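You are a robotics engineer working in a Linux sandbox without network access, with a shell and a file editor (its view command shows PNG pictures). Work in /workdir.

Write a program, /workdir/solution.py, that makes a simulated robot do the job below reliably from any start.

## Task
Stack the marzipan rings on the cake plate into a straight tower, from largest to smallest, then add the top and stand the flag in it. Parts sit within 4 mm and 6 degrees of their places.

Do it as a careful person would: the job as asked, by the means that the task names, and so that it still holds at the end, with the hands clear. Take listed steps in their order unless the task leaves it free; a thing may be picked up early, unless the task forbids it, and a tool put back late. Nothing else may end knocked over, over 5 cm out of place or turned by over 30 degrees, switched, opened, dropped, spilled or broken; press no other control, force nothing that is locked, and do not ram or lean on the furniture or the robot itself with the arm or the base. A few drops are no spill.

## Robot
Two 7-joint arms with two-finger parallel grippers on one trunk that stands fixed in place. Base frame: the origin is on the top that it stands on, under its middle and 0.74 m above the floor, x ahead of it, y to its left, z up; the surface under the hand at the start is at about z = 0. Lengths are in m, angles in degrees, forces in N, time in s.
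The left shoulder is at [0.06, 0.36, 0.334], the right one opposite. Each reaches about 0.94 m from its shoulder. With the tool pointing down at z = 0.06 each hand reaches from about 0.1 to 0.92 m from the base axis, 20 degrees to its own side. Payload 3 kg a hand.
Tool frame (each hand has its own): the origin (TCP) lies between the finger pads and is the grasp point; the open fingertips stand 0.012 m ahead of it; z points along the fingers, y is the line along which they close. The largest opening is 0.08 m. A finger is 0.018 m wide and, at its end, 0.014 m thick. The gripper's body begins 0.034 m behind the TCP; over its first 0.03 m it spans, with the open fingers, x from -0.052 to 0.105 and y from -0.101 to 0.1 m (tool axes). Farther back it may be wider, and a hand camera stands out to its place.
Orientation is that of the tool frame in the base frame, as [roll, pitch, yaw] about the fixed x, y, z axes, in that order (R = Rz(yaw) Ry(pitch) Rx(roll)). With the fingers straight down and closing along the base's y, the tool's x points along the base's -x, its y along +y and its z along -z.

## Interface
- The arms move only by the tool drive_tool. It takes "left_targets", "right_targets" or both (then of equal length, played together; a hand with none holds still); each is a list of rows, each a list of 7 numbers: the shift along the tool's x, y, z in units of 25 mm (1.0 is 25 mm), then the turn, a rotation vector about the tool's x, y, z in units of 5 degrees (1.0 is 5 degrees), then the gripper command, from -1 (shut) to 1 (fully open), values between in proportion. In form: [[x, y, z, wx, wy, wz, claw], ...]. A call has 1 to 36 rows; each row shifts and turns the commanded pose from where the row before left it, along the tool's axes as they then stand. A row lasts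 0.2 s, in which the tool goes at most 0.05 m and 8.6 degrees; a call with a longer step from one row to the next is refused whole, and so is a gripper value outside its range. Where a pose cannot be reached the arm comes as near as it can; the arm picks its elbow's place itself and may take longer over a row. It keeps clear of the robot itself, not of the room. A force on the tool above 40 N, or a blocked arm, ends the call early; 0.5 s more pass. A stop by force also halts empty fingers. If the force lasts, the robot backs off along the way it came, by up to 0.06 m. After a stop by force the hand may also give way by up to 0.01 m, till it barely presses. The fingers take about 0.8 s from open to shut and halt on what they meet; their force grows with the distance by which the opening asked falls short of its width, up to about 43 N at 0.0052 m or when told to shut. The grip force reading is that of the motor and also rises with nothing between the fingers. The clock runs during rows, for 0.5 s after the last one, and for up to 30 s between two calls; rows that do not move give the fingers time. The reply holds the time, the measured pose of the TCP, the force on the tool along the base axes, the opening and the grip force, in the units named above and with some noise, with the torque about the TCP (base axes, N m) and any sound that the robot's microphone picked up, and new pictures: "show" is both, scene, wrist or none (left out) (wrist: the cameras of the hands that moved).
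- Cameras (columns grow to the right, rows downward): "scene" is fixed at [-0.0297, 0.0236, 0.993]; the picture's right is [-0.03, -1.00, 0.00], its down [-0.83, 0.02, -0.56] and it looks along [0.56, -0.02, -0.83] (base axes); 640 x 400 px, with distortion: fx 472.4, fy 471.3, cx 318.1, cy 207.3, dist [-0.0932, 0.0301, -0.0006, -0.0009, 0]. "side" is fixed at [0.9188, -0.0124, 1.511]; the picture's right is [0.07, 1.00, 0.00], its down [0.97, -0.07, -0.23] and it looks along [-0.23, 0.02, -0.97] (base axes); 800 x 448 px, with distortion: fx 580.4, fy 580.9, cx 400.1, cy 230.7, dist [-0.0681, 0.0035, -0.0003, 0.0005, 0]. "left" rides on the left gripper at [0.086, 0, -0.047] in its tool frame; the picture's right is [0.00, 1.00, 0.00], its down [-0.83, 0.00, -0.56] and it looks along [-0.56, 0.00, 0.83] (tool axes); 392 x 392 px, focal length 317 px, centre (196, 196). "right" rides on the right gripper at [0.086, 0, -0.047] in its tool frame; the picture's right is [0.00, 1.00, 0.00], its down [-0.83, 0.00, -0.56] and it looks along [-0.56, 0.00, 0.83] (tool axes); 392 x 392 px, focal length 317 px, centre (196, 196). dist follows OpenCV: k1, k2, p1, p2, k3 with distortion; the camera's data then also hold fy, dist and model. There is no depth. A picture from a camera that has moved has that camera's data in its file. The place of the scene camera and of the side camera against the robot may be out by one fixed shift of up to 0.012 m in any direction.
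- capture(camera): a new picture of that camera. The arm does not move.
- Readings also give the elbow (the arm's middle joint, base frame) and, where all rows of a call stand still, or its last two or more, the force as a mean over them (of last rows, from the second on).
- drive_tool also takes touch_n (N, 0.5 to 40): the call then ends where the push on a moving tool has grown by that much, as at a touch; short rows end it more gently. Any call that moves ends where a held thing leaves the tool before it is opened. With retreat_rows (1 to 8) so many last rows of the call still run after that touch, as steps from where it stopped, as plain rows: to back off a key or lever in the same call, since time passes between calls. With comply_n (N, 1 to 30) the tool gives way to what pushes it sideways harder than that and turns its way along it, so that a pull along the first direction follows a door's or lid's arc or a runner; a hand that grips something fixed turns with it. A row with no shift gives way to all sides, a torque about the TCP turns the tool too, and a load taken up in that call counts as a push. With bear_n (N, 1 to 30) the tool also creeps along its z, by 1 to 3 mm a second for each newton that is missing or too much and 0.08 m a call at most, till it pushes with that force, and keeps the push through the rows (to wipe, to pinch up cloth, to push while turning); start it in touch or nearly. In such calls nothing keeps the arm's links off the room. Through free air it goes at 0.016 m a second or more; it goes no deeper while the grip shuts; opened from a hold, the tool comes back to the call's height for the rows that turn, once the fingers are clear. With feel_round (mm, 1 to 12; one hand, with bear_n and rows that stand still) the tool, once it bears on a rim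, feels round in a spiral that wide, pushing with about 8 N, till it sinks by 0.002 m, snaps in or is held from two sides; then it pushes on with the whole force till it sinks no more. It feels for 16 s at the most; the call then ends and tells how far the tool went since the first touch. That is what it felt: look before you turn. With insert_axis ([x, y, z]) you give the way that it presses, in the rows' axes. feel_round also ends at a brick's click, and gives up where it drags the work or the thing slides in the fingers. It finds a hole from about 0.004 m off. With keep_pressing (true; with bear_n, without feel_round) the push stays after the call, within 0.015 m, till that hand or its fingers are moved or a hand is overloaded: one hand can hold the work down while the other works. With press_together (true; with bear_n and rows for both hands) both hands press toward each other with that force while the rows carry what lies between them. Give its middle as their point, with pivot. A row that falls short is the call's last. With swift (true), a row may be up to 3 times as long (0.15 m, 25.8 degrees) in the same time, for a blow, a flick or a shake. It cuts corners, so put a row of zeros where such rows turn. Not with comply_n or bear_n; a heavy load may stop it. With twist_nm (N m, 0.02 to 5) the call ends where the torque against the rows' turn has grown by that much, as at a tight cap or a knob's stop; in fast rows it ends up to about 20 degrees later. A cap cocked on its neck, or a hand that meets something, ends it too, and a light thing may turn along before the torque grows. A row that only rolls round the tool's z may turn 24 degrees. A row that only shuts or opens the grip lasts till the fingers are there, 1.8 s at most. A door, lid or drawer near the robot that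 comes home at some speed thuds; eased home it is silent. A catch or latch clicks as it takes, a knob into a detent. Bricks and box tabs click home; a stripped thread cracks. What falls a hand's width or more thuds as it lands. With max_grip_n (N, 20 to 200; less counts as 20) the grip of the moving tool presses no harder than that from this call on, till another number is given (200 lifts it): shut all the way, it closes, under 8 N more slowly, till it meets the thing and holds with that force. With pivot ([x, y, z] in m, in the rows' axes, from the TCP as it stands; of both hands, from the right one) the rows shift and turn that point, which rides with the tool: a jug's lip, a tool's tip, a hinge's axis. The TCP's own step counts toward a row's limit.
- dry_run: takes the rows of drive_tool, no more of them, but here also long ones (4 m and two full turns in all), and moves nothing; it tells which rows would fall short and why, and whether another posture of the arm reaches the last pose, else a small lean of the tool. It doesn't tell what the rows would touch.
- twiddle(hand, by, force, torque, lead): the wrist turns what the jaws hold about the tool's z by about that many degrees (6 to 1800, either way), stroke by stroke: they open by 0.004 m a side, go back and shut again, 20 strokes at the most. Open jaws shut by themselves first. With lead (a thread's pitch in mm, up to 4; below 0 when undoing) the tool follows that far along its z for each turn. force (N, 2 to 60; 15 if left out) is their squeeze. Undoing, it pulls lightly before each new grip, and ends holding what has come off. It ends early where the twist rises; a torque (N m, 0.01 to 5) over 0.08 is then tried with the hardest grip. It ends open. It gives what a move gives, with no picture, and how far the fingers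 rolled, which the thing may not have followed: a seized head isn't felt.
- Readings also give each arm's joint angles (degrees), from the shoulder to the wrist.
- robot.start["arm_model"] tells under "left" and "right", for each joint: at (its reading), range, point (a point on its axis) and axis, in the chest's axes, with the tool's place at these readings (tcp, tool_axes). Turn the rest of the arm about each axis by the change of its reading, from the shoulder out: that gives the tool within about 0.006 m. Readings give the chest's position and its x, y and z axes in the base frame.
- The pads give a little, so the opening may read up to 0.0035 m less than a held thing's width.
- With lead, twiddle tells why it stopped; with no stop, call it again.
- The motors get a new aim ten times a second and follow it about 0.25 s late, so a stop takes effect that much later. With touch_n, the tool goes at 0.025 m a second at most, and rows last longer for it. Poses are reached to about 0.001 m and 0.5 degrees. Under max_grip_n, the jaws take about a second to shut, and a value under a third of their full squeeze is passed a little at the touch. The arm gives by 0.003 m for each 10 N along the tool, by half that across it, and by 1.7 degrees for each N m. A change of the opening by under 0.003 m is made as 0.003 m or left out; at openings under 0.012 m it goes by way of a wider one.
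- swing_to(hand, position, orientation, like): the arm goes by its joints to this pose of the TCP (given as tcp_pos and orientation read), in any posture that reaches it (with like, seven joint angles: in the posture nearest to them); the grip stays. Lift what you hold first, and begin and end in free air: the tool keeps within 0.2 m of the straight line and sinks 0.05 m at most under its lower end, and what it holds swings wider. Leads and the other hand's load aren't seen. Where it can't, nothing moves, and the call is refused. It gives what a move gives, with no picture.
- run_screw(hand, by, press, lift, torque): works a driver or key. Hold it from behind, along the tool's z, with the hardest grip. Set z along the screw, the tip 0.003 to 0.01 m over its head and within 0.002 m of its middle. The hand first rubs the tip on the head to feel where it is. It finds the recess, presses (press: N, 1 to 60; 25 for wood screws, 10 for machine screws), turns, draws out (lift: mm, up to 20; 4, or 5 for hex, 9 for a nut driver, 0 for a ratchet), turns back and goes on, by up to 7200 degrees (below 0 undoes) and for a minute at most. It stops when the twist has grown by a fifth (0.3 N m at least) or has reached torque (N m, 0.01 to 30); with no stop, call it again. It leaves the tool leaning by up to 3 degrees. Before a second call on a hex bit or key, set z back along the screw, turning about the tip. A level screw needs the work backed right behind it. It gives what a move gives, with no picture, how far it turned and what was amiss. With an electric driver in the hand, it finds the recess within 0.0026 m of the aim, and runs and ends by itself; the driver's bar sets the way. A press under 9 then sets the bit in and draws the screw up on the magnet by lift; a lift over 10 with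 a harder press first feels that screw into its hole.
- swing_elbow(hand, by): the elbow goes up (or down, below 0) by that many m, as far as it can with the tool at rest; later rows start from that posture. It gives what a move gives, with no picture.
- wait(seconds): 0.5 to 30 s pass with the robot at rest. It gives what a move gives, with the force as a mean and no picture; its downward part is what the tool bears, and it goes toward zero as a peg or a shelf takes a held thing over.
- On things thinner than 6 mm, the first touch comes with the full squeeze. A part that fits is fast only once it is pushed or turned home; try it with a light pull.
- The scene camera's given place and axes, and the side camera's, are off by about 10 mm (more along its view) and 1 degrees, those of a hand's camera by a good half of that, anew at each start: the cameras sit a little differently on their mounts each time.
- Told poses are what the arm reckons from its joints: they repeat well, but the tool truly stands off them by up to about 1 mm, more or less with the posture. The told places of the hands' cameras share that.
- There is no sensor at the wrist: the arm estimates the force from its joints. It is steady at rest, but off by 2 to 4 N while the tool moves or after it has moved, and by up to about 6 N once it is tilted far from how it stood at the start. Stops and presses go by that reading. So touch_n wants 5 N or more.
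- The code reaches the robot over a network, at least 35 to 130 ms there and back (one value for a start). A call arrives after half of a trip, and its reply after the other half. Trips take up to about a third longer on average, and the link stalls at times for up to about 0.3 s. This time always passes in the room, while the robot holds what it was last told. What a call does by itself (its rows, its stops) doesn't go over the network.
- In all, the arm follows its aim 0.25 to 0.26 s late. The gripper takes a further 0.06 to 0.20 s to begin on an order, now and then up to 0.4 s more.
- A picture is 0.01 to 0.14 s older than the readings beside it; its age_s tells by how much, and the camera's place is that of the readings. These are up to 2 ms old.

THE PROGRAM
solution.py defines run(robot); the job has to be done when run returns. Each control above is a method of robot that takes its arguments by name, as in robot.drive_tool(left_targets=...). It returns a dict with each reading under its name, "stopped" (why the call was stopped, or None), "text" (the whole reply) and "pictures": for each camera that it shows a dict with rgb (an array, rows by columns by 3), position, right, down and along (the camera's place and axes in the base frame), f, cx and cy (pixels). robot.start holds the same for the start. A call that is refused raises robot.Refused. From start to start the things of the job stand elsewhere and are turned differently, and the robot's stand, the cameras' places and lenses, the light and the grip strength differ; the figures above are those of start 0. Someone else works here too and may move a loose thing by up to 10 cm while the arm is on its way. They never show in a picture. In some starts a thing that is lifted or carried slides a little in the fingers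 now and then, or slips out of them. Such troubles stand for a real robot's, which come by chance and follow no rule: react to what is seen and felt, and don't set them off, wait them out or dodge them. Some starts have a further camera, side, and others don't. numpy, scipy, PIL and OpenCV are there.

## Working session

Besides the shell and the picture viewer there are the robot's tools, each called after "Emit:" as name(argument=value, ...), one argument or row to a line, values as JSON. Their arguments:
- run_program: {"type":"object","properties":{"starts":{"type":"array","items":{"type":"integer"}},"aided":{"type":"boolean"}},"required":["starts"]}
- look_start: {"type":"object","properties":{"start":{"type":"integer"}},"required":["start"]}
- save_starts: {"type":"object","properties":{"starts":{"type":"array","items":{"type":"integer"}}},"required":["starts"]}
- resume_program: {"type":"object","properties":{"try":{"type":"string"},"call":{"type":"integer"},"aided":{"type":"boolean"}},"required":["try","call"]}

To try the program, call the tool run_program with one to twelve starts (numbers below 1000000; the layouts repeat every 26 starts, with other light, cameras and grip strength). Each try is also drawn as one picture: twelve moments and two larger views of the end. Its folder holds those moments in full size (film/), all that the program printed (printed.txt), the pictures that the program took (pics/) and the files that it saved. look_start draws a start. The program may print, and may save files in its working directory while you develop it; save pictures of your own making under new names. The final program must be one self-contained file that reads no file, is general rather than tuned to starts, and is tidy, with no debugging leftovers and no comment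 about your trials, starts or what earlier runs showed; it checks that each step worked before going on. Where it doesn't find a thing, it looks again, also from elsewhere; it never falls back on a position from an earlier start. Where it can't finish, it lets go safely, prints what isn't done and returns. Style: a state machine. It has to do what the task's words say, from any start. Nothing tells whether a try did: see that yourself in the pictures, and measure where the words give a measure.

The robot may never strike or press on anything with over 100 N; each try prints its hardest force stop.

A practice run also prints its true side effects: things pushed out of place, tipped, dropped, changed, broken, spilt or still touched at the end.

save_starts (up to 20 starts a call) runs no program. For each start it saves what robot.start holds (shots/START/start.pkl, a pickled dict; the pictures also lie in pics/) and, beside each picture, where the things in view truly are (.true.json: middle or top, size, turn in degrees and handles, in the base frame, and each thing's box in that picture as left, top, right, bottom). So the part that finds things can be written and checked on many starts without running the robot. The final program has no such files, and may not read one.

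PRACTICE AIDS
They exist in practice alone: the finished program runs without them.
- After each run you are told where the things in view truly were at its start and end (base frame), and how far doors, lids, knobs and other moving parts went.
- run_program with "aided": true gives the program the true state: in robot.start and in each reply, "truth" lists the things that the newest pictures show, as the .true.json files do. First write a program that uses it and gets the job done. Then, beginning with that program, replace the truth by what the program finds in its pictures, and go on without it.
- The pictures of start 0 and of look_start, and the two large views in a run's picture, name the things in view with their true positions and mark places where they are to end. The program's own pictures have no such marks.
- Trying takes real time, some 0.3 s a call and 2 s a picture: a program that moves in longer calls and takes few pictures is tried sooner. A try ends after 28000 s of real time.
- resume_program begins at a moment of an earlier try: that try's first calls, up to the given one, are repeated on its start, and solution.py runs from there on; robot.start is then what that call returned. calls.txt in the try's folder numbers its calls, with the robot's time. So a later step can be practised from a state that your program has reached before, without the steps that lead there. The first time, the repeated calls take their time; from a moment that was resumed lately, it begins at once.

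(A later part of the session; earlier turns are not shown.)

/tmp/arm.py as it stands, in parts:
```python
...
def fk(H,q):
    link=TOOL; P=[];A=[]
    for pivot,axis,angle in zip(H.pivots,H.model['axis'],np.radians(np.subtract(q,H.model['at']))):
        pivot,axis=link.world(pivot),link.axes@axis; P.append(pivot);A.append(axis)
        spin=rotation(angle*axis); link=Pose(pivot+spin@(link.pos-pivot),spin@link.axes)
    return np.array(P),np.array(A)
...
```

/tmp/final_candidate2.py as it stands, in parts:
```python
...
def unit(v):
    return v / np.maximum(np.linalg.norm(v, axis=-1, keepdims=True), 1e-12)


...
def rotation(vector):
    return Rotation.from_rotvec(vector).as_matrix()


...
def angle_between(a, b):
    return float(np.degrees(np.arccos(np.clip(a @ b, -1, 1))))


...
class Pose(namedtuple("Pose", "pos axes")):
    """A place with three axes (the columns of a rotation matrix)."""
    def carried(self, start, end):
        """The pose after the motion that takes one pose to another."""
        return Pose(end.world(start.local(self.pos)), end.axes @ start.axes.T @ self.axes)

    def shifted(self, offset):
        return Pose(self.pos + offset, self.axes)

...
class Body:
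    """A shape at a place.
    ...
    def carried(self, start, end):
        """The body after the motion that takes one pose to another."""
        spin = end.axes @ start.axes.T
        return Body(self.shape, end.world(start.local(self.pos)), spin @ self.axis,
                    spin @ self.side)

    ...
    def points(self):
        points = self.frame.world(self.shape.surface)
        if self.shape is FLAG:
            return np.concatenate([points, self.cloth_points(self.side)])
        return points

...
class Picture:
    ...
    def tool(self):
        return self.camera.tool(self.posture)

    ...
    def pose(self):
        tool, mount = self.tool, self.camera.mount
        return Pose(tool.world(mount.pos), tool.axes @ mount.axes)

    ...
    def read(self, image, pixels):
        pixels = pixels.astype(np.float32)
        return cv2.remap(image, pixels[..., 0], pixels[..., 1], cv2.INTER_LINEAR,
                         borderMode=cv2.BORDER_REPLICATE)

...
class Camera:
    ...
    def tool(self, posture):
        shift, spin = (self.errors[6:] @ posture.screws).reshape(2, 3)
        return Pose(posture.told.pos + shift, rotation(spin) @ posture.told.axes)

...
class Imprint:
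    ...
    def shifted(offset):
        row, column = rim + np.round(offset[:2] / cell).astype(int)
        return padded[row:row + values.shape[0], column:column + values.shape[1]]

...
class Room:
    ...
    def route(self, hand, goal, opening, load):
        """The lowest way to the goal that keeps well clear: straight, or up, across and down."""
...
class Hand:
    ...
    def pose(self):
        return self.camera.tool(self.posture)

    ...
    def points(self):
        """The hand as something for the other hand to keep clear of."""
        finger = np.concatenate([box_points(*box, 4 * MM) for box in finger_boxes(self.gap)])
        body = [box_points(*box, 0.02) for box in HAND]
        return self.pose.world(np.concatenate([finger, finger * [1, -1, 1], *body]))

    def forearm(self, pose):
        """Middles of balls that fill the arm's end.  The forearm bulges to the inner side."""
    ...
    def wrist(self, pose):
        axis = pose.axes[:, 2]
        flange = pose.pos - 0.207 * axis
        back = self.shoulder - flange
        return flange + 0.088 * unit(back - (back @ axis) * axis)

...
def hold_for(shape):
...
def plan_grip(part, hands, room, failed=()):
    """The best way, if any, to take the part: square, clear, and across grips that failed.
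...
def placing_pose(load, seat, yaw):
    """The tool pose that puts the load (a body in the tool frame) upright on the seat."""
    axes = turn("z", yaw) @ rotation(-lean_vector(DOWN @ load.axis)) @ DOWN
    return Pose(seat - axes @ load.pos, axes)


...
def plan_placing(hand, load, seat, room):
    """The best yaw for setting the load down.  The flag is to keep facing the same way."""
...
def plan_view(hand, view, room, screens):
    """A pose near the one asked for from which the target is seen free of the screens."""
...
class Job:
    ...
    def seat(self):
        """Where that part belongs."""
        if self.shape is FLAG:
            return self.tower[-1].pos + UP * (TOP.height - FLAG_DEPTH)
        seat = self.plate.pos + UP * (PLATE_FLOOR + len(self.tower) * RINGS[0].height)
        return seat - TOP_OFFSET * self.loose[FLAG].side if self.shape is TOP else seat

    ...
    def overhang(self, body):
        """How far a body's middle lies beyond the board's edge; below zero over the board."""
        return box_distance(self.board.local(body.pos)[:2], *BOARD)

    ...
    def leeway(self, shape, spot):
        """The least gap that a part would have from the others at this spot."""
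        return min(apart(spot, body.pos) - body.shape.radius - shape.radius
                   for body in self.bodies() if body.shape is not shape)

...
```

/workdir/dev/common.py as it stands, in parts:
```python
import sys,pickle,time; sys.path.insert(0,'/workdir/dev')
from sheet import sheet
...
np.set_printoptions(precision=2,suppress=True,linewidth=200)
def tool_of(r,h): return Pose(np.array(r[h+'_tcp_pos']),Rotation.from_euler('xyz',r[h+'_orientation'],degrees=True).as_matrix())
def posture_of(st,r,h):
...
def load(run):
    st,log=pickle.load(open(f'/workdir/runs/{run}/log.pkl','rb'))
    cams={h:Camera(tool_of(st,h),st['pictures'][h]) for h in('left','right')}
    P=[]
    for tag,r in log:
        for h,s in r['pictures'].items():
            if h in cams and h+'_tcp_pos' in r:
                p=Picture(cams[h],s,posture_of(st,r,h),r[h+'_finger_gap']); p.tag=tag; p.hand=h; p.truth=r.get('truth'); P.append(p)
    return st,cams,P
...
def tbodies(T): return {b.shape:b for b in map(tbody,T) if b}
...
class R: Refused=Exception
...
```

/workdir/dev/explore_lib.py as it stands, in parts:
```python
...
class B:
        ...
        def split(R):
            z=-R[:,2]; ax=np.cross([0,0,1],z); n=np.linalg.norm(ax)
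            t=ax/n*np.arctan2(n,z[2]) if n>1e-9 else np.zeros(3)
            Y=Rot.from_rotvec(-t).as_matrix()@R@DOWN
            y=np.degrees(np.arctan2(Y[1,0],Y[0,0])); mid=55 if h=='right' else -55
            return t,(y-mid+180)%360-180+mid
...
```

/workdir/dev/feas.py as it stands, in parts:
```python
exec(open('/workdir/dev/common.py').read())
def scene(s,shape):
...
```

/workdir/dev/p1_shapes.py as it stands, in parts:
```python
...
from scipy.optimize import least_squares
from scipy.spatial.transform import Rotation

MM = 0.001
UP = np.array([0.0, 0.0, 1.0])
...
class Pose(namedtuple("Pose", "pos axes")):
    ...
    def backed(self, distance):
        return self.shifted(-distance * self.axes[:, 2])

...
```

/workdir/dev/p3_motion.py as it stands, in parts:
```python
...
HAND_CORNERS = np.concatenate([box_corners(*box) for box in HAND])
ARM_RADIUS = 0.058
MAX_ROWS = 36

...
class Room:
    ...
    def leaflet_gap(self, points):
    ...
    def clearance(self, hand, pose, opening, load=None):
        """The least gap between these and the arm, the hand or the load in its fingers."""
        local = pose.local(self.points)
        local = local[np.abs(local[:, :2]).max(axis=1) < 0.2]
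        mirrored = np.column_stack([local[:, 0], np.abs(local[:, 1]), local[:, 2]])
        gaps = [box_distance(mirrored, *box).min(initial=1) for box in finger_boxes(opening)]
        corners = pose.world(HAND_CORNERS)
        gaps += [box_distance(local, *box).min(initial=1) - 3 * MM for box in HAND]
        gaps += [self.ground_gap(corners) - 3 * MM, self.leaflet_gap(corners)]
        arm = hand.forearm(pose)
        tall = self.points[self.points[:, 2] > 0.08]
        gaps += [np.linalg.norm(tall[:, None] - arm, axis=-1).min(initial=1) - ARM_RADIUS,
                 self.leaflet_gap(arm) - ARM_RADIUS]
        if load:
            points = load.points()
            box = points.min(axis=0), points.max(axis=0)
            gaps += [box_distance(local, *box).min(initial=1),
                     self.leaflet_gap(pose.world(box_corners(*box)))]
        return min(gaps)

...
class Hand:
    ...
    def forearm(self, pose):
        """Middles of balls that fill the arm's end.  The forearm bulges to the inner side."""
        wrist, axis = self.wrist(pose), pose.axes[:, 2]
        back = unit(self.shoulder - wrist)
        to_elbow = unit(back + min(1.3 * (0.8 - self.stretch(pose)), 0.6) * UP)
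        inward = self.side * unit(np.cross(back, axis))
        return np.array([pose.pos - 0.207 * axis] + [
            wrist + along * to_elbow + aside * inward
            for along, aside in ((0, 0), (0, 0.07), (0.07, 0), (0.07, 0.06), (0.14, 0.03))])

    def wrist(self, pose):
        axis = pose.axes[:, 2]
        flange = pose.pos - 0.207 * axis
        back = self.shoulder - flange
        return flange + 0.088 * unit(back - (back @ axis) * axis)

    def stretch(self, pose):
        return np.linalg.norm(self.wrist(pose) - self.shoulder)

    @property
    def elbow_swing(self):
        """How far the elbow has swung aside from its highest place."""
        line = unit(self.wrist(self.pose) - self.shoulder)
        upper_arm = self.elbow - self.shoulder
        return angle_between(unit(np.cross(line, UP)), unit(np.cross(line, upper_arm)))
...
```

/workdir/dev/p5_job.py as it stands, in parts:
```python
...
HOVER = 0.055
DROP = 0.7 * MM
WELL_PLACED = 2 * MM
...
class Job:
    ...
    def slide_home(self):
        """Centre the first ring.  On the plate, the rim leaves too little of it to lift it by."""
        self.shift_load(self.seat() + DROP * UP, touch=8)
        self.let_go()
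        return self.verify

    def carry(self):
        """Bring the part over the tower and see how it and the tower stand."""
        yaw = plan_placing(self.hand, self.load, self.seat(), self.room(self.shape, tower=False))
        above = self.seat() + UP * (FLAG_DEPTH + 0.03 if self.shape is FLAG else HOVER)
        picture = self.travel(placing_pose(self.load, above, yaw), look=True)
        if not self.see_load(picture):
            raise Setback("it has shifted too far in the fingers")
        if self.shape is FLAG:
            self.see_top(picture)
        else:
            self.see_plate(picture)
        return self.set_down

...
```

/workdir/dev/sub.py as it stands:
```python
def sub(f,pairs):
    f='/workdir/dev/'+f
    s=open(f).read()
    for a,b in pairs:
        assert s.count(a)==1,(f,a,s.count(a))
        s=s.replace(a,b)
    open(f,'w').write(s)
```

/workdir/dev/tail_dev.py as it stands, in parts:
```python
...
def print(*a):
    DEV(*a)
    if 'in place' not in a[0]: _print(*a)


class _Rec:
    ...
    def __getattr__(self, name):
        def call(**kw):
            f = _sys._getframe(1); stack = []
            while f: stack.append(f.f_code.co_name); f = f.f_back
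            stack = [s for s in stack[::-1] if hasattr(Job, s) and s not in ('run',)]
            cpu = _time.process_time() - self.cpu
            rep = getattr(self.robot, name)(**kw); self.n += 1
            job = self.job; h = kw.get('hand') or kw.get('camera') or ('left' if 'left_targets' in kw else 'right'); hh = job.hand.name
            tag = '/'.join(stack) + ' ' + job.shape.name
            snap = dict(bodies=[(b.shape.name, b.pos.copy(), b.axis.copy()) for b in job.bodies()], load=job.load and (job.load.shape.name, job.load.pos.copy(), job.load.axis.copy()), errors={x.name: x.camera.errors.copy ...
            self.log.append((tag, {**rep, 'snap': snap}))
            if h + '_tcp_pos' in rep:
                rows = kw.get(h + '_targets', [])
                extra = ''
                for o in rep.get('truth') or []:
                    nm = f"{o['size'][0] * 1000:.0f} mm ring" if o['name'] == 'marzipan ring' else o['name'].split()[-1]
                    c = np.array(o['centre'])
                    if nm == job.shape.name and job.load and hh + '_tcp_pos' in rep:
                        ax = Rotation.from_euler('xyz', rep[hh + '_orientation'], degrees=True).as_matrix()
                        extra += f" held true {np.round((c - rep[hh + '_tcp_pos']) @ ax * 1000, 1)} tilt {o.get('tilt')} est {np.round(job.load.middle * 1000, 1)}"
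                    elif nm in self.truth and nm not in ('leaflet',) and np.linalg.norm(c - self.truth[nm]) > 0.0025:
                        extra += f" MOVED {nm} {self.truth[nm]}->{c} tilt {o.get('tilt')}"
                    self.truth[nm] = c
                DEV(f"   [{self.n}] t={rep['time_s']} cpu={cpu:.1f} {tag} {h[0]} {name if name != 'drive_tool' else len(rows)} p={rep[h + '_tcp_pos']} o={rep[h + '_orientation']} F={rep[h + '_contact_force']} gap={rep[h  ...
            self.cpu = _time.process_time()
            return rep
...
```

```bash
cd /workdir && cat > /tmp/gap.py <<'EOF'
import sys; sys.path.insert(0,'/workdir/dev')
exec(open('/workdir/dev/common.py').read())
from multiprocessing import Pool
def one(run):
    try: st,log=pickle.load(open(f'/workdir/runs/{run}/log.pkl','rb'))
    except Exception: return []
    out=[]
    for k,(tag,r) in enumerate(log[:-4]):
        if not (tag.startswith('set_down') and 'shift_load' in tag and r['snap']['load']): continue
        s=[s for s in ORDER if s.name==r['snap']['load'][0]][0]; i=ORDER.index(s)
        if s is FLAG or i==0: continue
        h='left' if r['left_grasp_force']>1 else 'right'
        a=log[k-1][1]; A=tbodies(a.get('truth') or []); Z={}
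        for j in range(k+1,k+4): Z.update(tbodies(log[j][1].get('truth') or []))
        if s not in A or s not in Z or h+'_tcp_pos' not in a: continue
        gap=(A[s].pos[2]-(a[h+'_tcp_pos'][2]-r[h+'_tcp_pos'][2])-Z[s].pos[2])*1000
        under=[(Z[u].pos-A[u].pos)[:2]*1000 for u in ORDER[max(i-3,0):i] if u in A and u in Z]
        ang=angle_between(tool_of(r,h).axes[:,2],-UP)
        out.append((run,i,gap,r[h+'_contact_force'][2]-a[h+'_contact_force'][2],np.mean(under,0) if under else np.zeros(2),bool(r['stopped']),ang,(Z[s].pos-A[s].pos)[:2]*1000))
    return out
runs=[os.path.basename(d) for d in sorted(glob.glob('/workdir/runs/0[2-4]*_start*')) if os.path.exists(d+'/log.pkl') and os.path.basename(d)>='023']
with Pool(4) as P: A=sum(P.map(one,runs),[])
G=np.array([(a[1],a[2],a[3],*a[4],a[5],a[6],np.linalg.norm(a[7])) for a in A]); print(len(G))
for i in range(1,11):
    m=G[:,0]==i; print(i,m.sum(),'gap',np.percentile(G[m,1],[0,10,50,90,100]),'dF',np.percentile(G[m,2],[10,50,90,100]),'under',G[m,3:5].mean(0),'stops',G[m,5].sum())
for lo,hi in ((-9,-1),(-1,-.5),(-.5,0),(0,.5),(.5,1),(1,1.5),(1.5,2.5),(2.5,9)):
    m=(G[:,1]>=lo)&(G[:,1]<hi)&(G[:,0]>=1)
    if m.any(): print(lo,hi,m.sum(),'dF',G[m,2].mean().round(2),'under',G[m,3:5].mean(0),'own move',G[m,7].mean().round(2))
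for lo,hi in ((0,4),(4,10),(10,17),(17,40)):
    m=(G[:,6]>=lo)&(G[:,6]<hi); print('lean',lo,hi,m.sum(),'gap',np.percentile(G[m,1],[0,10,50,90]),'under',G[m,3:5].mean(0))
for a in A:
    if np.linalg.norm(a[4])>.9 or a[5]: print(a[0],a[1],round(a[2],1),round(a[3],1),a[4],a[5],round(a[6]))
EOF
python3 /tmp/gap.py
```

```text
559
1 67 gap [-3.5  -1.3  -0.3   0.84 11.  ] dF [-1.   0.2  1.4  2.5] under [0. 0.] stops 5.0
2 61 gap [-4.  -0.8  0.1  0.7  1.4] dF [-0.9  0.2  1.5  2.8] under [-0.01  0.  ] stops 4.0
3 60 gap [-1.8  -0.82  0.1   0.91  3.6 ] dF [-0.71  0.4   2.3   5.1 ] under [ 0.   -0.01] stops 3.0
4 59 gap [-1.4 -0.7  0.1  0.7  1.9] dF [-1.04  0.3   1.32  2.7 ] under [0.01 0.  ] stops 1.0
5 60 gap [-1.2  -0.81  0.15  1.02  1.6 ] dF [-0.92  0.35  1.52  3.1 ] under [0.01 0.01] stops 3.0
6 58 gap [-1.3  -0.7   0.05  0.8   4.1 ] dF [-0.83  0.2   1.43  3.6 ] under [-0.01  0.02] stops 1.0
7 54 gap [-1.3  -1.   -0.05  0.91  1.7 ] dF [-1.04  0.4   1.77  2.8 ] under [ 0.05 -0.03] stops 3.0
8 45 gap [-1.2 -0.6 -0.2  0.6  1.6] dF [-0.96  0.1   1.3   2.5 ] under [ 0.01 -0.  ] stops 3.0
9 46 gap [-1.5  -0.55  0.35  1.25 11.  ] dF [-0.85  0.5   1.6   3.  ] under [ 0.04 -0.04] stops 1.0
10 49 gap [-0.4   0.    0.6   1.82 10.  ] dF [-0.78  0.1   1.14  2.9 ] under [0.01 0.07] stops 3.0
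-9 -1 41 dF 0.93 under [ 0.04 -0.  ] own move 0.86
-1 -0.5 87 dF 0.37 under [0.01 0.01] own move 0.75
-0.5 0 121 dF 0.29 under [0.02 0.  ] own move 0.92
0 0.5 148 dF 0.21 under [0. 0.] own move 0.76
0.5 1 103 dF 0.21 under [ 0.01 -0.01] own move 0.69
1 1.5 35 dF -0.09 under [0. 0.] own move 0.68
1.5 2.5 16 dF 0.23 under [ 0.   -0.02] own move 0.68
2.5 9 4 dF -0.02 under [0. 0.] own move 0.75
lean 0 4 492 gap [-3.5 -0.9  0.   1. ] under [0.01 0.  ]
lean 4 10 34 gap [-4.   -0.44  0.5   1.81] under [ 0.01 -0.01]
lean 10 17 12 gap [-0.7  -0.58  0.45  0.87] under [0.03 0.03]
lean 17 40 21 gap [-1.2 -0.2  0.4  0.7] under [0.02 0.03]
023_start52 8 -0.3 1.3 [0. 0.] True 0
023_start56 10 0.0 2.9 [0. 0.] True 0
023_start57 1 -0.4 0.6 [0. 0.] True 0
024_start62 9 -1.5 1.6 [0.   0.33] True 0
024_start64 2 -0.7 1.0 [0. 0.] True 0
024_start65 10 0.5 0.3 [0.   0.33] True 21
025_start60 1 -1.8 1.1 [0. 0.] True 1
026_start67 9 0.8 1.6 [ 0.33 -1.33] False 8
026_start70 9 -0.4 0.4 [1. 0.] False 0
026_start70 10 -0.2 2.2 [-1.    0.33] False 19
026_start71 2 -4.0 1.4 [0. 0.] True 4
026_start71 7 -0.2 -0.5 [0. 0.] True 0
026_start74 7 -0.2 0.5 [0. 0.] True 1
026_start74 7 -1.1 1.5 [0. 0.] True 0
027_start64 10 -0.2 0.5 [1.67 0.  ] False 21
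027_start75 1 -1.3 1.4 [0. 0.] True 1
027_start75 3 -1.0 5.1 [0. 0.] True 0
027_start78 2 -0.8 1.2 [0. 0.] True 0
027_start78 4 -0.7 1.4 [0. 0.] True 0
027_start80 1 -0.7 2.5 [0. 0.] True 0
027_start80 5 -1.1 2.2 [0.33 0.  ] True 0
027_start81 5 -0.3 0.8 [0. 0.] True 0
032_start84 1 -1.3 1.6 [0. 0.] True 1
032_start88 2 -0.2 0.7 [0. 0.] True 0
034_start93 5 -0.4 3.1 [0. 0.] True 0
038_start102 8 0.0 -0.7 [0.   0.33] True 0
038_start96 6 0.0 3.6 [0. 0.] True 0
040_start1000 10 -0.4 0.9 [0. 0.] True 21
042_start1000 10 10.0 -0.1 [0. 1.] False 9
043_start103 3 -0.7 1.0 [0. 0.] True 0
043_start104 8 -1.2 0.8 [0. 0.] True 0
043_start105 3 0.4 2.3 [0. 0.] True 29
```

```bash
cd /workdir && cat > /tmp/arm3.py <<'EOF'
exec(open('/tmp/arm.py').read().split("if __name__")[0])
D=[d for d in pickle.load(open('/tmp/armset.pkl','rb')) if abs(d[7][2])<=50 and 'turn_over' not in d[2]][::2]
st,log=pickle.load(open('/workdir/runs/045_start1021/log.pkl','rb')); ro=R(); ro.start=st; Hs={n:Hand(ro,n) for n in ('left','right')}
H=Hs['left']; P,A=fk(H,[29.2, 37.5, -5.5, 126.1, 28.1, -4.1, -12.4])
D.append(('x',0,'','left',H.shoulder,np.array([0.6228, 0.1726, 0.0281]),Rotation.from_euler('xyz',[-179.6, 20.9, 170.6],degrees=True).as_matrix(),[29.2, 37.5, -5.5, 126.1, 28.1, -4.1, -12.4],P,A,[]))
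def model(H,pose,swings,reg,its):
    axis=pose.axes[:,2]; flange=pose.pos-.207*axis; w0=H.wrist(pose); u0=unit(w0-flange)
    w=np.tile(w0,(len(swings),1)); sw=np.radians(swings)[:,None]
    for _ in range(its):
        line=H.shoulder-w; d=np.linalg.norm(line,axis=1,keepdims=True); line=line/d
        ang=np.arccos(np.clip((.3928**2+d*d-.3266**2)/(2*.3928*d),-1,1))+np.radians(12.1)
        aside=unit(np.cross(UP,line)); up=np.cross(line,aside)
        f=np.cos(ang)*line+np.sin(ang)*(np.cos(sw)*up+np.sin(sw)*aside*H.side)
        u=unit(f-(f@axis)[:,None]*axis+reg*u0); w=flange+.088*u
    return w+.07*H.side*np.cross(u,axis)
np.set_printoptions(precision=0)
rows=[]
for run,n,tag,h,sh,pos,ax,q,P,A,tall in D:
    H=Hs[h]; H.shoulder=sh; pose=Pose(pos,ax); true=P[5]-H.side*.07*A[5]
    line=unit(P[5]-sh); sw=np.degrees(np.arcsin(unit(P[3]-sh-((P[3]-sh)@line)*line)@unit(np.cross(line,UP))))*H.side
    e=lambda M:np.linalg.norm(M-true,axis=-1).min()*1000
    rows.append((q[5],e(H.forearm(pose)[2]),e(model(H,pose,[sw],0,12)),e(model(H,pose,[0],0,6)),e(model(H,pose,[0],.1,2)),e(model(H,pose,[-8,0,8],0,4)),e(model(H,pose,[-8,0,8],.05,2)),e(model(H,pose,[-12,0,12],0,1)),pos[2],sw))
T=np.array(rows); print(T[-1])
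for lo,hi in ((-40,10),(10,20),(20,30),(30,40),(40,60),(60,180)):
    m=(T[:,0]>=lo)&(T[:,0]<hi)
    print(lo,hi,m.sum(),*[np.percentile(T[m,k],[50,90,99]) for k in range(1,8)])
m=T[:,8]<.15
print('low',m.sum(),*[np.percentile(T[m,k],[50,90,99]) for k in range(1,8)],'swing',np.percentile(T[m,9],[0,1,10,50,90,99,100]))
EOF
python3 /tmp/arm3.py
```

```text
[ -4.  47.  46.  44.  34.  44.  36. 173.   0.   4.]
-40 10 78 [ 17.  64. 103.] [ 1. 42. 94.] [15. 59. 91.] [15. 45. 79.] [11. 24. 47.] [12. 21. 50.] [ 16.  66. 114.]
10 20 460 [  9.  40. 114.] [0. 1. 2.] [ 8. 21. 38.] [ 9. 23. 49.] [ 8. 15. 22.] [ 7. 13. 28.] [11. 27. 62.]
20 30 730 [11. 36. 91.] [0. 1. 1.] [ 9. 24. 39.] [10. 25. 39.] [ 6. 11. 15.] [ 5. 10. 19.] [ 9. 19. 25.]
30 40 1521 [ 7. 22. 50.] [0. 1. 1.] [ 7. 18. 34.] [ 7. 18. 33.] [ 5.  8. 16.] [ 4.  8. 17.] [ 6. 14. 17.]
40 60 1773 [ 5. 18. 40.] [0. 1. 1.] [ 4. 14. 24.] [ 4. 14. 24.] [ 3.  7. 11.] [ 3.  6. 11.] [ 4. 10. 13.]
60 180 1377 [ 6. 23. 83.] [1. 1. 1.] [ 3. 10. 17.] [ 3. 10. 17.] [2. 5. 8.] [2. 5. 9.] [ 3.  8. 12.]
low 2593 [10. 30. 90.] [0. 1. 1.] [ 9. 23. 42.] [ 9. 23. 43.] [ 5. 11. 22.] [ 5. 11. 21.] [ 8. 17. 44.] swing [-24. -14.  -7.  -1.   6.  15.  31.]
```

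```bash
cd /workdir && cat > /tmp/arm4.py <<'EOF'
exec(open('/tmp/arm3.py').read().split("def model")[0])
def model(H,pose,k,its=2,reg=.6):
    axis=pose.axes[:,2]; flange=pose.pos-.207*axis; w=H.wrist(pose)
    for _ in range(its):
        back=H.shoulder-w; d=np.linalg.norm(back)
        ang=np.arccos(min((.3928**2+d*d-.3266**2)/(2*.3928*d),1))+np.radians(12.1)
        f=rotation(ang*unit(np.cross(back,UP)))@unit(back)
        u=unit(f-(f@axis)*axis+reg*(w-flange)); w=flange+.088*u
    phi=k/max(f@u,k/50)
    U=np.array([rotation(np.radians(s*phi)*axis)@u for s in (-1,0,1)])
    return flange+.088*U+.07*H.side*np.cross(U,axis), phi
np.set_printoptions(precision=0)
rows=[]
S={x.name:x for x in ORDER}
for run,n,tag,h,sh,pos,ax,q,P,A,tall in D:
    H=Hs[h]; H.shoulder=sh; pose=Pose(pos,ax); true=P[5]-H.side*.07*A[5]
    e=lambda M:np.linalg.norm(M-true,axis=-1).min()*1000
    rows.append((q[5],e(H.forearm(pose)[2]),e(model(H,pose,0.01)[0]),e(model(H,pose,5)[0]),e(model(H,pose,7)[0]),e(model(H,pose,7,3)[0]),e(model(H,pose,7,3,2)[0]),model(H,pose,7)[1],pos[2]))
T=np.array(rows); print(T[-1])
for lo,hi in ((-40,10),(10,20),(20,30),(30,40),(40,60),(60,180)):
    m=(T[:,0]>=lo)&(T[:,0]<hi)
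    print(lo,hi,m.sum(),*[np.percentile(T[m,k],[50,90,99]) for k in range(1,8)])
EOF
python3 /tmp/arm4.py; cat dev/plantest.py
```

```text
[ -4.  47.  54.  15.   1. 164.  46.  28.   0.]
-40 10 78 [ 17.  64. 103.] [14. 44. 84.] [13. 34. 46.] [13. 32. 45.] [13. 35. 74.] [12. 35. 46.] [50. 50. 50.]
10 20 460 [  9.  40. 114.] [ 8. 21. 38.] [ 8. 15. 23.] [ 8. 20. 31.] [ 8. 18. 31.] [ 8. 18. 31.] [26. 35. 40.]
20 30 730 [11. 36. 91.] [ 9. 24. 39.] [ 6. 11. 15.] [ 8. 14. 19.] [ 7. 14. 19.] [ 7. 14. 19.] [16. 20. 23.]
30 40 1521 [ 7. 22. 50.] [ 7. 18. 33.] [ 4.  8. 16.] [ 5. 11. 13.] [ 5. 11. 13.] [ 5. 11. 13.] [12. 14. 14.]
40 60 1773 [ 5. 18. 40.] [ 4. 14. 24.] [ 3.  6. 10.] [ 3.  8. 10.] [ 3.  8. 10.] [ 3.  8. 10.] [10. 11. 11.]
60 180 1377 [ 6. 23. 83.] [ 3. 10. 17.] [2. 5. 7.] [3. 6. 7.] [3. 6. 7.] [3. 6. 7.] [8. 8. 8.]
exec(open('/workdir/dev/common.py').read())
import json
class R: pass
def truth(s):
    T={}
    for f in glob.glob(f'/workdir/shots/{s}/pics/*.true.json'):
        d=json.load(open(f)); d=d if isinstance(d,list) else d.get('things',d)
        for o in d: T[(o['name'],round(o['size'][0],3))]=o
    return list(T.values())
worst=[]
for s in range(26):
    r=R(); r.start=pickle.load(open(f'/workdir/shots/{s}/start.pkl','rb'))
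    J=Job(r); TT=truth(s); T=tbodies(TT); bo=[o for o in TT if 'board' in o['name']][0]
    J.plate=T.pop(PLATE); J.plate.pos[2]=BOARD_HEIGHT; T[FLAG].pos[2]=BOARD_HEIGHT; J.holder=Body(HOLDER,T[FLAG].pos); J.board=Pose(J.holder.pos,turn('z',bo['yaw']-90)); T[FLAG].side=J.board.axes[:,1]
    for sh,b in T.items():
        if b.ttilt>3 and sh is not FLAG:
            l=J.board.local(b.pos)[:2]; d=np.concatenate([BOARD[0]-l,l-BOARD[1]]); k=d.argmax(); out=J.board.axes[:,k%2]*(1 if k>1 else -1)
            m=b.middle; b.axis=unit(UP+np.tan(np.radians(b.ttilt))*out); b.pos=m-b.axis*sh.height/2; b.pos[2]-=b.lowest
        elif sh is not FLAG: b.pos[2]=BOARD_HEIGHT if b.pos[2]>.006 else 0
    J.loose=T; line=f'{s}:'; t0=time.time()
    for h in J.hands: h.pose=h.rest
    for sh in ORDER:
        try:
            b=J.loose[sh]; g=plan_grip(b,J.hands,J.room(sh)); h=g.hand; c=J.room(sh).clearance(*g)
            pitch=np.degrees(np.arcsin((b.frame.axes.T@g.pose.axes)[2,0])); rise=(b.frame.local(g.pose.pos)[2]-hold_for(sh).tips-.012)*1000
            v=plan_view(h,b.middle,.21,h.yaw(g.pose),0,J.room(),J.tower); n1=len(J.room().route(h,v,OPEN,None)); h.pose=v
            n2=len(J.room().route(h,g.pose.backed(APPROACH),g.opening,None))
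            load=J.loose.pop(sh).carried(g.pose,TOOL); h.pose=g.pose.shifted(.035*b.axis); h.gap=hold_for(sh).width
            yaw=plan_placing(h,load,J.seat(),J.room(sh,False)); goal=placing_pose(load,J.seat()+UP*HOVER,yaw)
            w=J.room().route(h,goal,h.gap,load); h.pose=h.rest
            line+=f' | {h.name[0]}{h.twist(g.pose):.0f} c{c*1000:.0f}'+(f' p{pitch:.0f}' if abs(pitch)>1 else '')+(f' r{rise:.0f}' if rise>.5 else '')+(f' T{b.tilt:.0f}' if b.tilt>3 else '')+f' {n1}{n2}{len(w)}'
        except Setback as e: line+=f' | FAIL {sh.name} {e} {b.pos}'; J.loose.pop(sh,None)
        J.tower.append(Body(sh,J.seat()))
    print(line,f'{time.time()-t0:.1f}s')
```

```bash
cd /workdir && cat > /tmp/arm4.py <<'EOF'
exec(open('/tmp/arm3.py').read().split("def model")[0])
def model(H,pose,k,reg):
    axis=pose.axes[:,2]; flange=pose.pos-.207*axis; w=H.wrist(pose); u0=unit(w-flange); v0=np.cross(axis,u0)
    back=H.shoulder-w; d=np.linalg.norm(back)
    ang=np.arccos(min((.3928**2+d*d-.3266**2)/(2*.3928*d),1))+np.radians(12.1)
    f=rotation(ang*unit(np.cross(back,UP)))@unit(back)
    th=np.arctan2(f@v0+np.array([-k,0,k]),max(f@u0,0)+reg)[:,None]
    U=np.cos(th)*u0+np.sin(th)*v0
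    return flange+.088*U+.07*H.side*np.cross(U,axis), np.degrees(np.ptp(th)/2), f@u0, f@v0
np.set_printoptions(precision=0)
rows=[]
for run,n,tag,h,sh,pos,ax,q,P,A,tall in D:
    H=Hs[h]; H.shoulder=sh; pose=Pose(pos,ax); true=P[5]-H.side*.07*A[5]
    e=lambda M:np.linalg.norm(M-true,axis=-1).min()*1000
    rows.append((q[5],e(H.forearm(pose)[2]),*[e(model(H,pose,k,r)[0]) for k,r in ((0,.1),(.1,.05),(.1,.1),(.12,.1),(.1,.15))],model(H,pose,.1,.1)[1],pos[2]))
T=np.array(rows); print(T[-1],model(H,pose,.1,.1)[1:])
for lo,hi in ((-40,10),(10,20),(20,30),(30,40),(40,60),(60,180)):
    m=(T[:,0]>=lo)&(T[:,0]<hi)
    print(lo,hi,m.sum(),*[np.percentile(T[m,k],[50,90,99]) for k in range(1,8)])
EOF
python3 /tmp/arm4.py
```

```text
[ -4.  47. 102.  33.   2.  16.  16.  40.   0.] (np.float64(40.416229998743226), np.float64(-0.0855286014569195), np.float64(0.05681255423648242))
-40 10 78 [ 17.  64. 103.] [13. 45. 99.] [15. 37. 71.] [11. 23. 61.] [12. 26. 52.] [11. 18. 54.] [24. 32. 40.]
10 20 460 [  9.  40. 114.] [ 9. 21. 39.] [ 8. 15. 25.] [ 7. 13. 18.] [ 8. 15. 20.] [ 6. 12. 14.] [15. 18. 21.]
20 30 730 [11. 36. 91.] [ 9. 24. 39.] [ 6. 10. 15.] [ 5. 10. 17.] [ 6. 11. 14.] [ 5.  9. 19.] [11. 12. 13.]
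30 40 1521 [ 7. 22. 50.] [ 7. 18. 34.] [ 5.  8. 17.] [ 4.  8. 17.] [ 5.  9. 14.] [ 4.  7. 17.] [ 9.  9. 10.]
40 60 1773 [ 5. 18. 40.] [ 4. 14. 24.] [ 3.  7. 10.] [ 3.  6. 10.] [3. 7. 9.] [ 3.  6. 11.] [7. 8. 8.]
60 180 1377 [ 6. 23. 83.] [ 3. 10. 17.] [3. 5. 9.] [2. 5. 6.] [3. 6. 7.] [2. 5. 7.] [6. 6. 6.]
```

```bash
cd /workdir/dev && cat > _e.py <<'EOF'
from sub import sub
sub('p1_shapes.py',[("from scipy.spatial.transform import Rotation\n","from scipy.spatial.distance import cdist\nfrom scipy.spatial.transform import Rotation\n")])
sub('p3_motion.py',[
('''        """Middles of balls that fill the arm's end.  The forearm bulges to the inner side."""
        wrist, axis = self.wrist(pose), pose.axes[:, 2]
        back = unit(self.shoulder - wrist)
        to_elbow = unit(back + min(1.3 * (0.8 - self.stretch(pose)), 0.6) * UP)
        inward = self.side * unit(np.cross(back, axis))
        return np.array([pose.pos - 0.207 * axis] + [
            wrist + along * to_elbow + aside * inward
            for along, aside in ((0, 0), (0, 0.07), (0.07, 0), (0.07, 0.06), (0.14, 0.03))])

    def wrist(self, pose):
        axis = pose.axes[:, 2]
        flange = pose.pos - 0.207 * axis
        back = self.shoulder - flange
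        return flange + 0.088 * unit(back - (back @ axis) * axis)
''','''        """Middles of balls that fill the arm's end.  The forearm bulges to the inner side.

        The straighter the wrist, the farther a sway of the elbow swings it round the tool.
        """
        flange, wrist, axis = pose.backed(FLANGE).pos, self.wrist(pose), pose.axes[:, 2]
        back, stretch = unit(self.shoulder - wrist), self.stretch(pose)
        cosine = (FOREARM ** 2 + stretch ** 2 - UPPER_ARM ** 2) / (2 * FOREARM * stretch)
        rise = np.arccos(min(cosine, 1)) + ELBOW_CRANK
        to_elbow = rotation(rise * unit(np.cross(back, UP))) @ back
        straight = unit(wrist - flange)
        sideways = np.cross(axis, straight)
        swung = unit((max(to_elbow @ straight, 0) + SWAY) * straight
                     + np.outer(to_elbow @ sideways + np.array([-SWAY, 0, SWAY]), sideways))
        inward = self.side * np.cross(swung, axis)
        return np.concatenate([[flange]] + [
            flange + WRIST_OFFSET * swung + along * to_elbow + aside * inward
            for along, aside in ((0, 0), (0, 0.07), (0.07, 0), (0.07, 0.06), (0.14, 0.03))])

    def wrist(self, pose):
        flange, axis = pose.backed(FLANGE).pos, pose.axes[:, 2]
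        back = self.shoulder - flange
        return flange + WRIST_OFFSET * unit(back - (back @ axis) * axis)
'''),
('''ARM_RADIUS = 0.058
''','''UPPER_ARM, FOREARM, WRIST_OFFSET, FLANGE, ARM_RADIUS = 0.327, 0.393, 0.088, 0.207, 0.058
# In radians: how far the forearm's axis passes above the elbow, and how far it may sway.
ELBOW_CRANK, SWAY = 0.21, 0.12
'''),
('''        gaps += [np.linalg.norm(tall[:, None] - arm, axis=-1).min(initial=1) - ARM_RADIUS,
                 self.leaflet_gap(arm) - ARM_RADIUS]
''','''        gaps += [min(cdist(tall, arm).min(initial=1), self.leaflet_gap(arm)) - ARM_RADIUS]
'''),
])
sub('p5_job.py',[("DROP = 0.7 * MM","DROP = 1.7 * MM")])
EOF
python3 _e.py; grep -n "DROP" p5_job.py; cat feas4.py
```

```text
10:DROP = 1.7 * MM
255:        self.shift_load(self.seat() + DROP * UP, touch=8)
700:        lift = max(1.5 * MM - self.room().ground_gap(tips), DROP)
exec(open('/workdir/dev/feas.py').read().split("if __name__")[0])
cases=pickle.load(open('/tmp/cases.pkl','rb'))
Hand.pose=property(lambda s:s._p)
def go(J,h,goal):
    J.room().route(h,goal,h.gap,J.load); h._p=goal
for s,k,p in [c for c in cases if c[0]==12]:
    shape=ORDER[k]; J=scene(s,shape); c=J.loose[shape]=Body(shape,p); out=''; t0=time.time()
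    for h in J.hands: h._p=h.rest
    try:
        g=plan_grip(J.loose[FLAG],J.hands,J.room(FLAG)); h=J.hand=g.hand; J.load=J.loose.pop(FLAG).carried(g.pose,TOOL); h._p=g.pose.shifted(.035*UP); h.gap=.0125
        out+=h.name[0]
        if J.within_grasp(c): out+=' free'
        else:
            hook=c.pos+UP*(shape.height-HOOK_DEPTH); yaw=plan_placing(h,J.load,hook,J.room(shape)); go(J,h,placing_pose(J.load,hook+HOVER*UP,yaw)); h._p=placing_pose(J.load,hook,yaw)
            sh=J.way_out(c); out+=f' drag {np.round(sh[:2]*1000)}'; c.pos=c.pos+sh; h._p=h.pose.shifted(sh+.035*UP)
        go(J,h,Pose(h.rest.pos,h.pose.axes)); out+=f' tw{h.twist(h.pose):.0f}'
        if shape is not TOP: out+=' top '+str(J.within_grasp(J.loose[TOP]))
    except Setback as e: out+=' FAIL '+str(e)
    if 'free' not in out or 'FAIL' in out or 'False' in out or abs(h.twist(h.pose))>125: print(s,shape.name[:3],np.round((p-J.plate.pos)[:2]*1000),out,f'{time.time()-t0:.0f}s')
```

```bash
cd /workdir/dev && cat > feas5.py <<'EOF'
exec(open('/workdir/dev/feas.py').read().split("if __name__")[0])
from multiprocessing import Pool
Hand.pose=property(lambda s:s._p)
new=Hand.forearm
def old(self,pose):
    wrist, axis = self.wrist(pose), pose.axes[:, 2]
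    back = unit(self.shoulder - wrist)
    to_elbow = unit(back + min(1.3 * (0.8 - self.stretch(pose)), 0.6) * UP)
    inward = self.side * unit(np.cross(back, axis))
    return np.array([pose.pos - 0.207 * axis] + [wrist + along * to_elbow + aside * inward for along, aside in ((0, 0), (0, 0.07), (0.07, 0), (0.07, 0.06), (0.14, 0.03))])
def attempt(J,shape):
    for h in J.hands: h._p=h.rest
    b=J.loose[shape]; g=plan_grip(b,J.hands,J.room(shape))
    if not g: return 'nogrip',0,0
    h=g.hand; pts=np.concatenate([t.points() for t in J.tower]); pts=pts[pts[:,2]>.08]
    gap=(cdist(pts,new(h,g.pose)).min(initial=1)-ARM_RADIUS)*1000
    try:
        v=plan_view(h,View(b.middle,.17+max(2*shape.radius,shape.height)/2,h.yaw(g.pose)),J.room(),J.tower); J.room().route(h,v,OPEN,None); h._p=v
        J.room().route(h,g.pose.backed(APPROACH),g.opening,None)
        load=b.carried(g.pose,TOOL); h._p=g.pose.shifted(.035*b.axis); h.gap=hold_for(shape).width
        room=J.room(shape); yaw=plan_placing(h,load,J.seat(),J.room(shape,False)); room.route(h,placing_pose(load,J.seat()+UP*HOVER,yaw),h.gap,load)
    except Setback as e: return str(e),gap,0
    return 'ok',gap,angle_between(g.pose.axes[:,2],-UP)
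def one(s):
    rng=np.random.default_rng(s); out=[]
    for k in range(6,12):
        shape=ORDER[k]
        for t in range(1 if shape is FLAG else 7):
            J=scene(s,shape); b=J.loose[shape]
            if t:
                for _ in range(50):
                    a=rng.uniform(0,7); p=b.pos+rng.uniform(.03,.1)*np.array([np.cos(a),np.sin(a),0]); p[2]=BOARD_HEIGHT
                    if J.leeway(shape,p)>3*MM and J.overhang(Body(shape,p))<-shape.radius/2: break
                else: continue
                J.loose[shape]=Body(shape,p)
            r=[]
            for m in (old,new): Hand.forearm=m; r.append(attempt(J,shape))
            out.append((s,k,t,(J.loose[shape].pos-J.plate.pos)[:2]*1000,*r))
    return out
with Pool(4) as P: A=sum(P.map(one,range(26)),[])
pickle.dump(A,open('/tmp/feas5.pkl','wb'))
for name,sel in (('nominal',lambda a:a[2]==0),('moved',lambda a:a[2]>0)):
    B=[a for a in A if sel(a)]
    for j in (4,5): print(name,len(B),Counter(a[j][0] for a in B),'gap<0,<8,<16',[sum(a[j][1]<x and a[j][0]=='ok' for a in B) for x in (0,8,16)])
for a in A:
    if a[5][0]!='ok' and a[4][0]=='ok' or a[2]==0 and a[5][1]<16: print(a[0],ORDER[a[1]].name[:3],a[2],a[3].round(),a[4][0],round(a[4][1]),round(a[4][2]),'->',a[5][0],round(a[5][1]),round(a[5][2]))
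EOF
time python3 feas5.py
```

```text
Still running in the background as job /tmp/bash_jobs.1000/374166bb8c44 (pid 15089).
```

```bash
cat /tmp/bash_jobs.1000/374166bb8c44/stdout | tail -40; cat /tmp/bash_jobs.1000/374166bb8c44/rc; cd /workdir/dev; ls; wc -l p*.py
```

```text
_e.py
build.sh
common.py
explore_005.py
explore_lib.py
extra_drop.py
extra_hem.py
extra_meet.py
extra_near.py
extra_one.py
extra_ring0.py
extra_top.py
extra_towerdrop.py
feas.py
feas2.py
feas3.py
feas4.py
feas5.py
p1_shapes.py
p2_vision.py
p3_motion.py
p4_grips.py
p5_job.py
plantest.py
profilefit.py
resume.py
shapefit.py
sheet.py
sub.py
tail_dev.py
  288 p1_shapes.py
  516 p2_vision.py
  276 p3_motion.py
  144 p4_grips.py
  734 p5_job.py
   34 plantest.py
  110 profilefit.py
 2102 totalcat: /tmp/bash_jobs.1000/374166bb8c44/rc: No such file or directory
```

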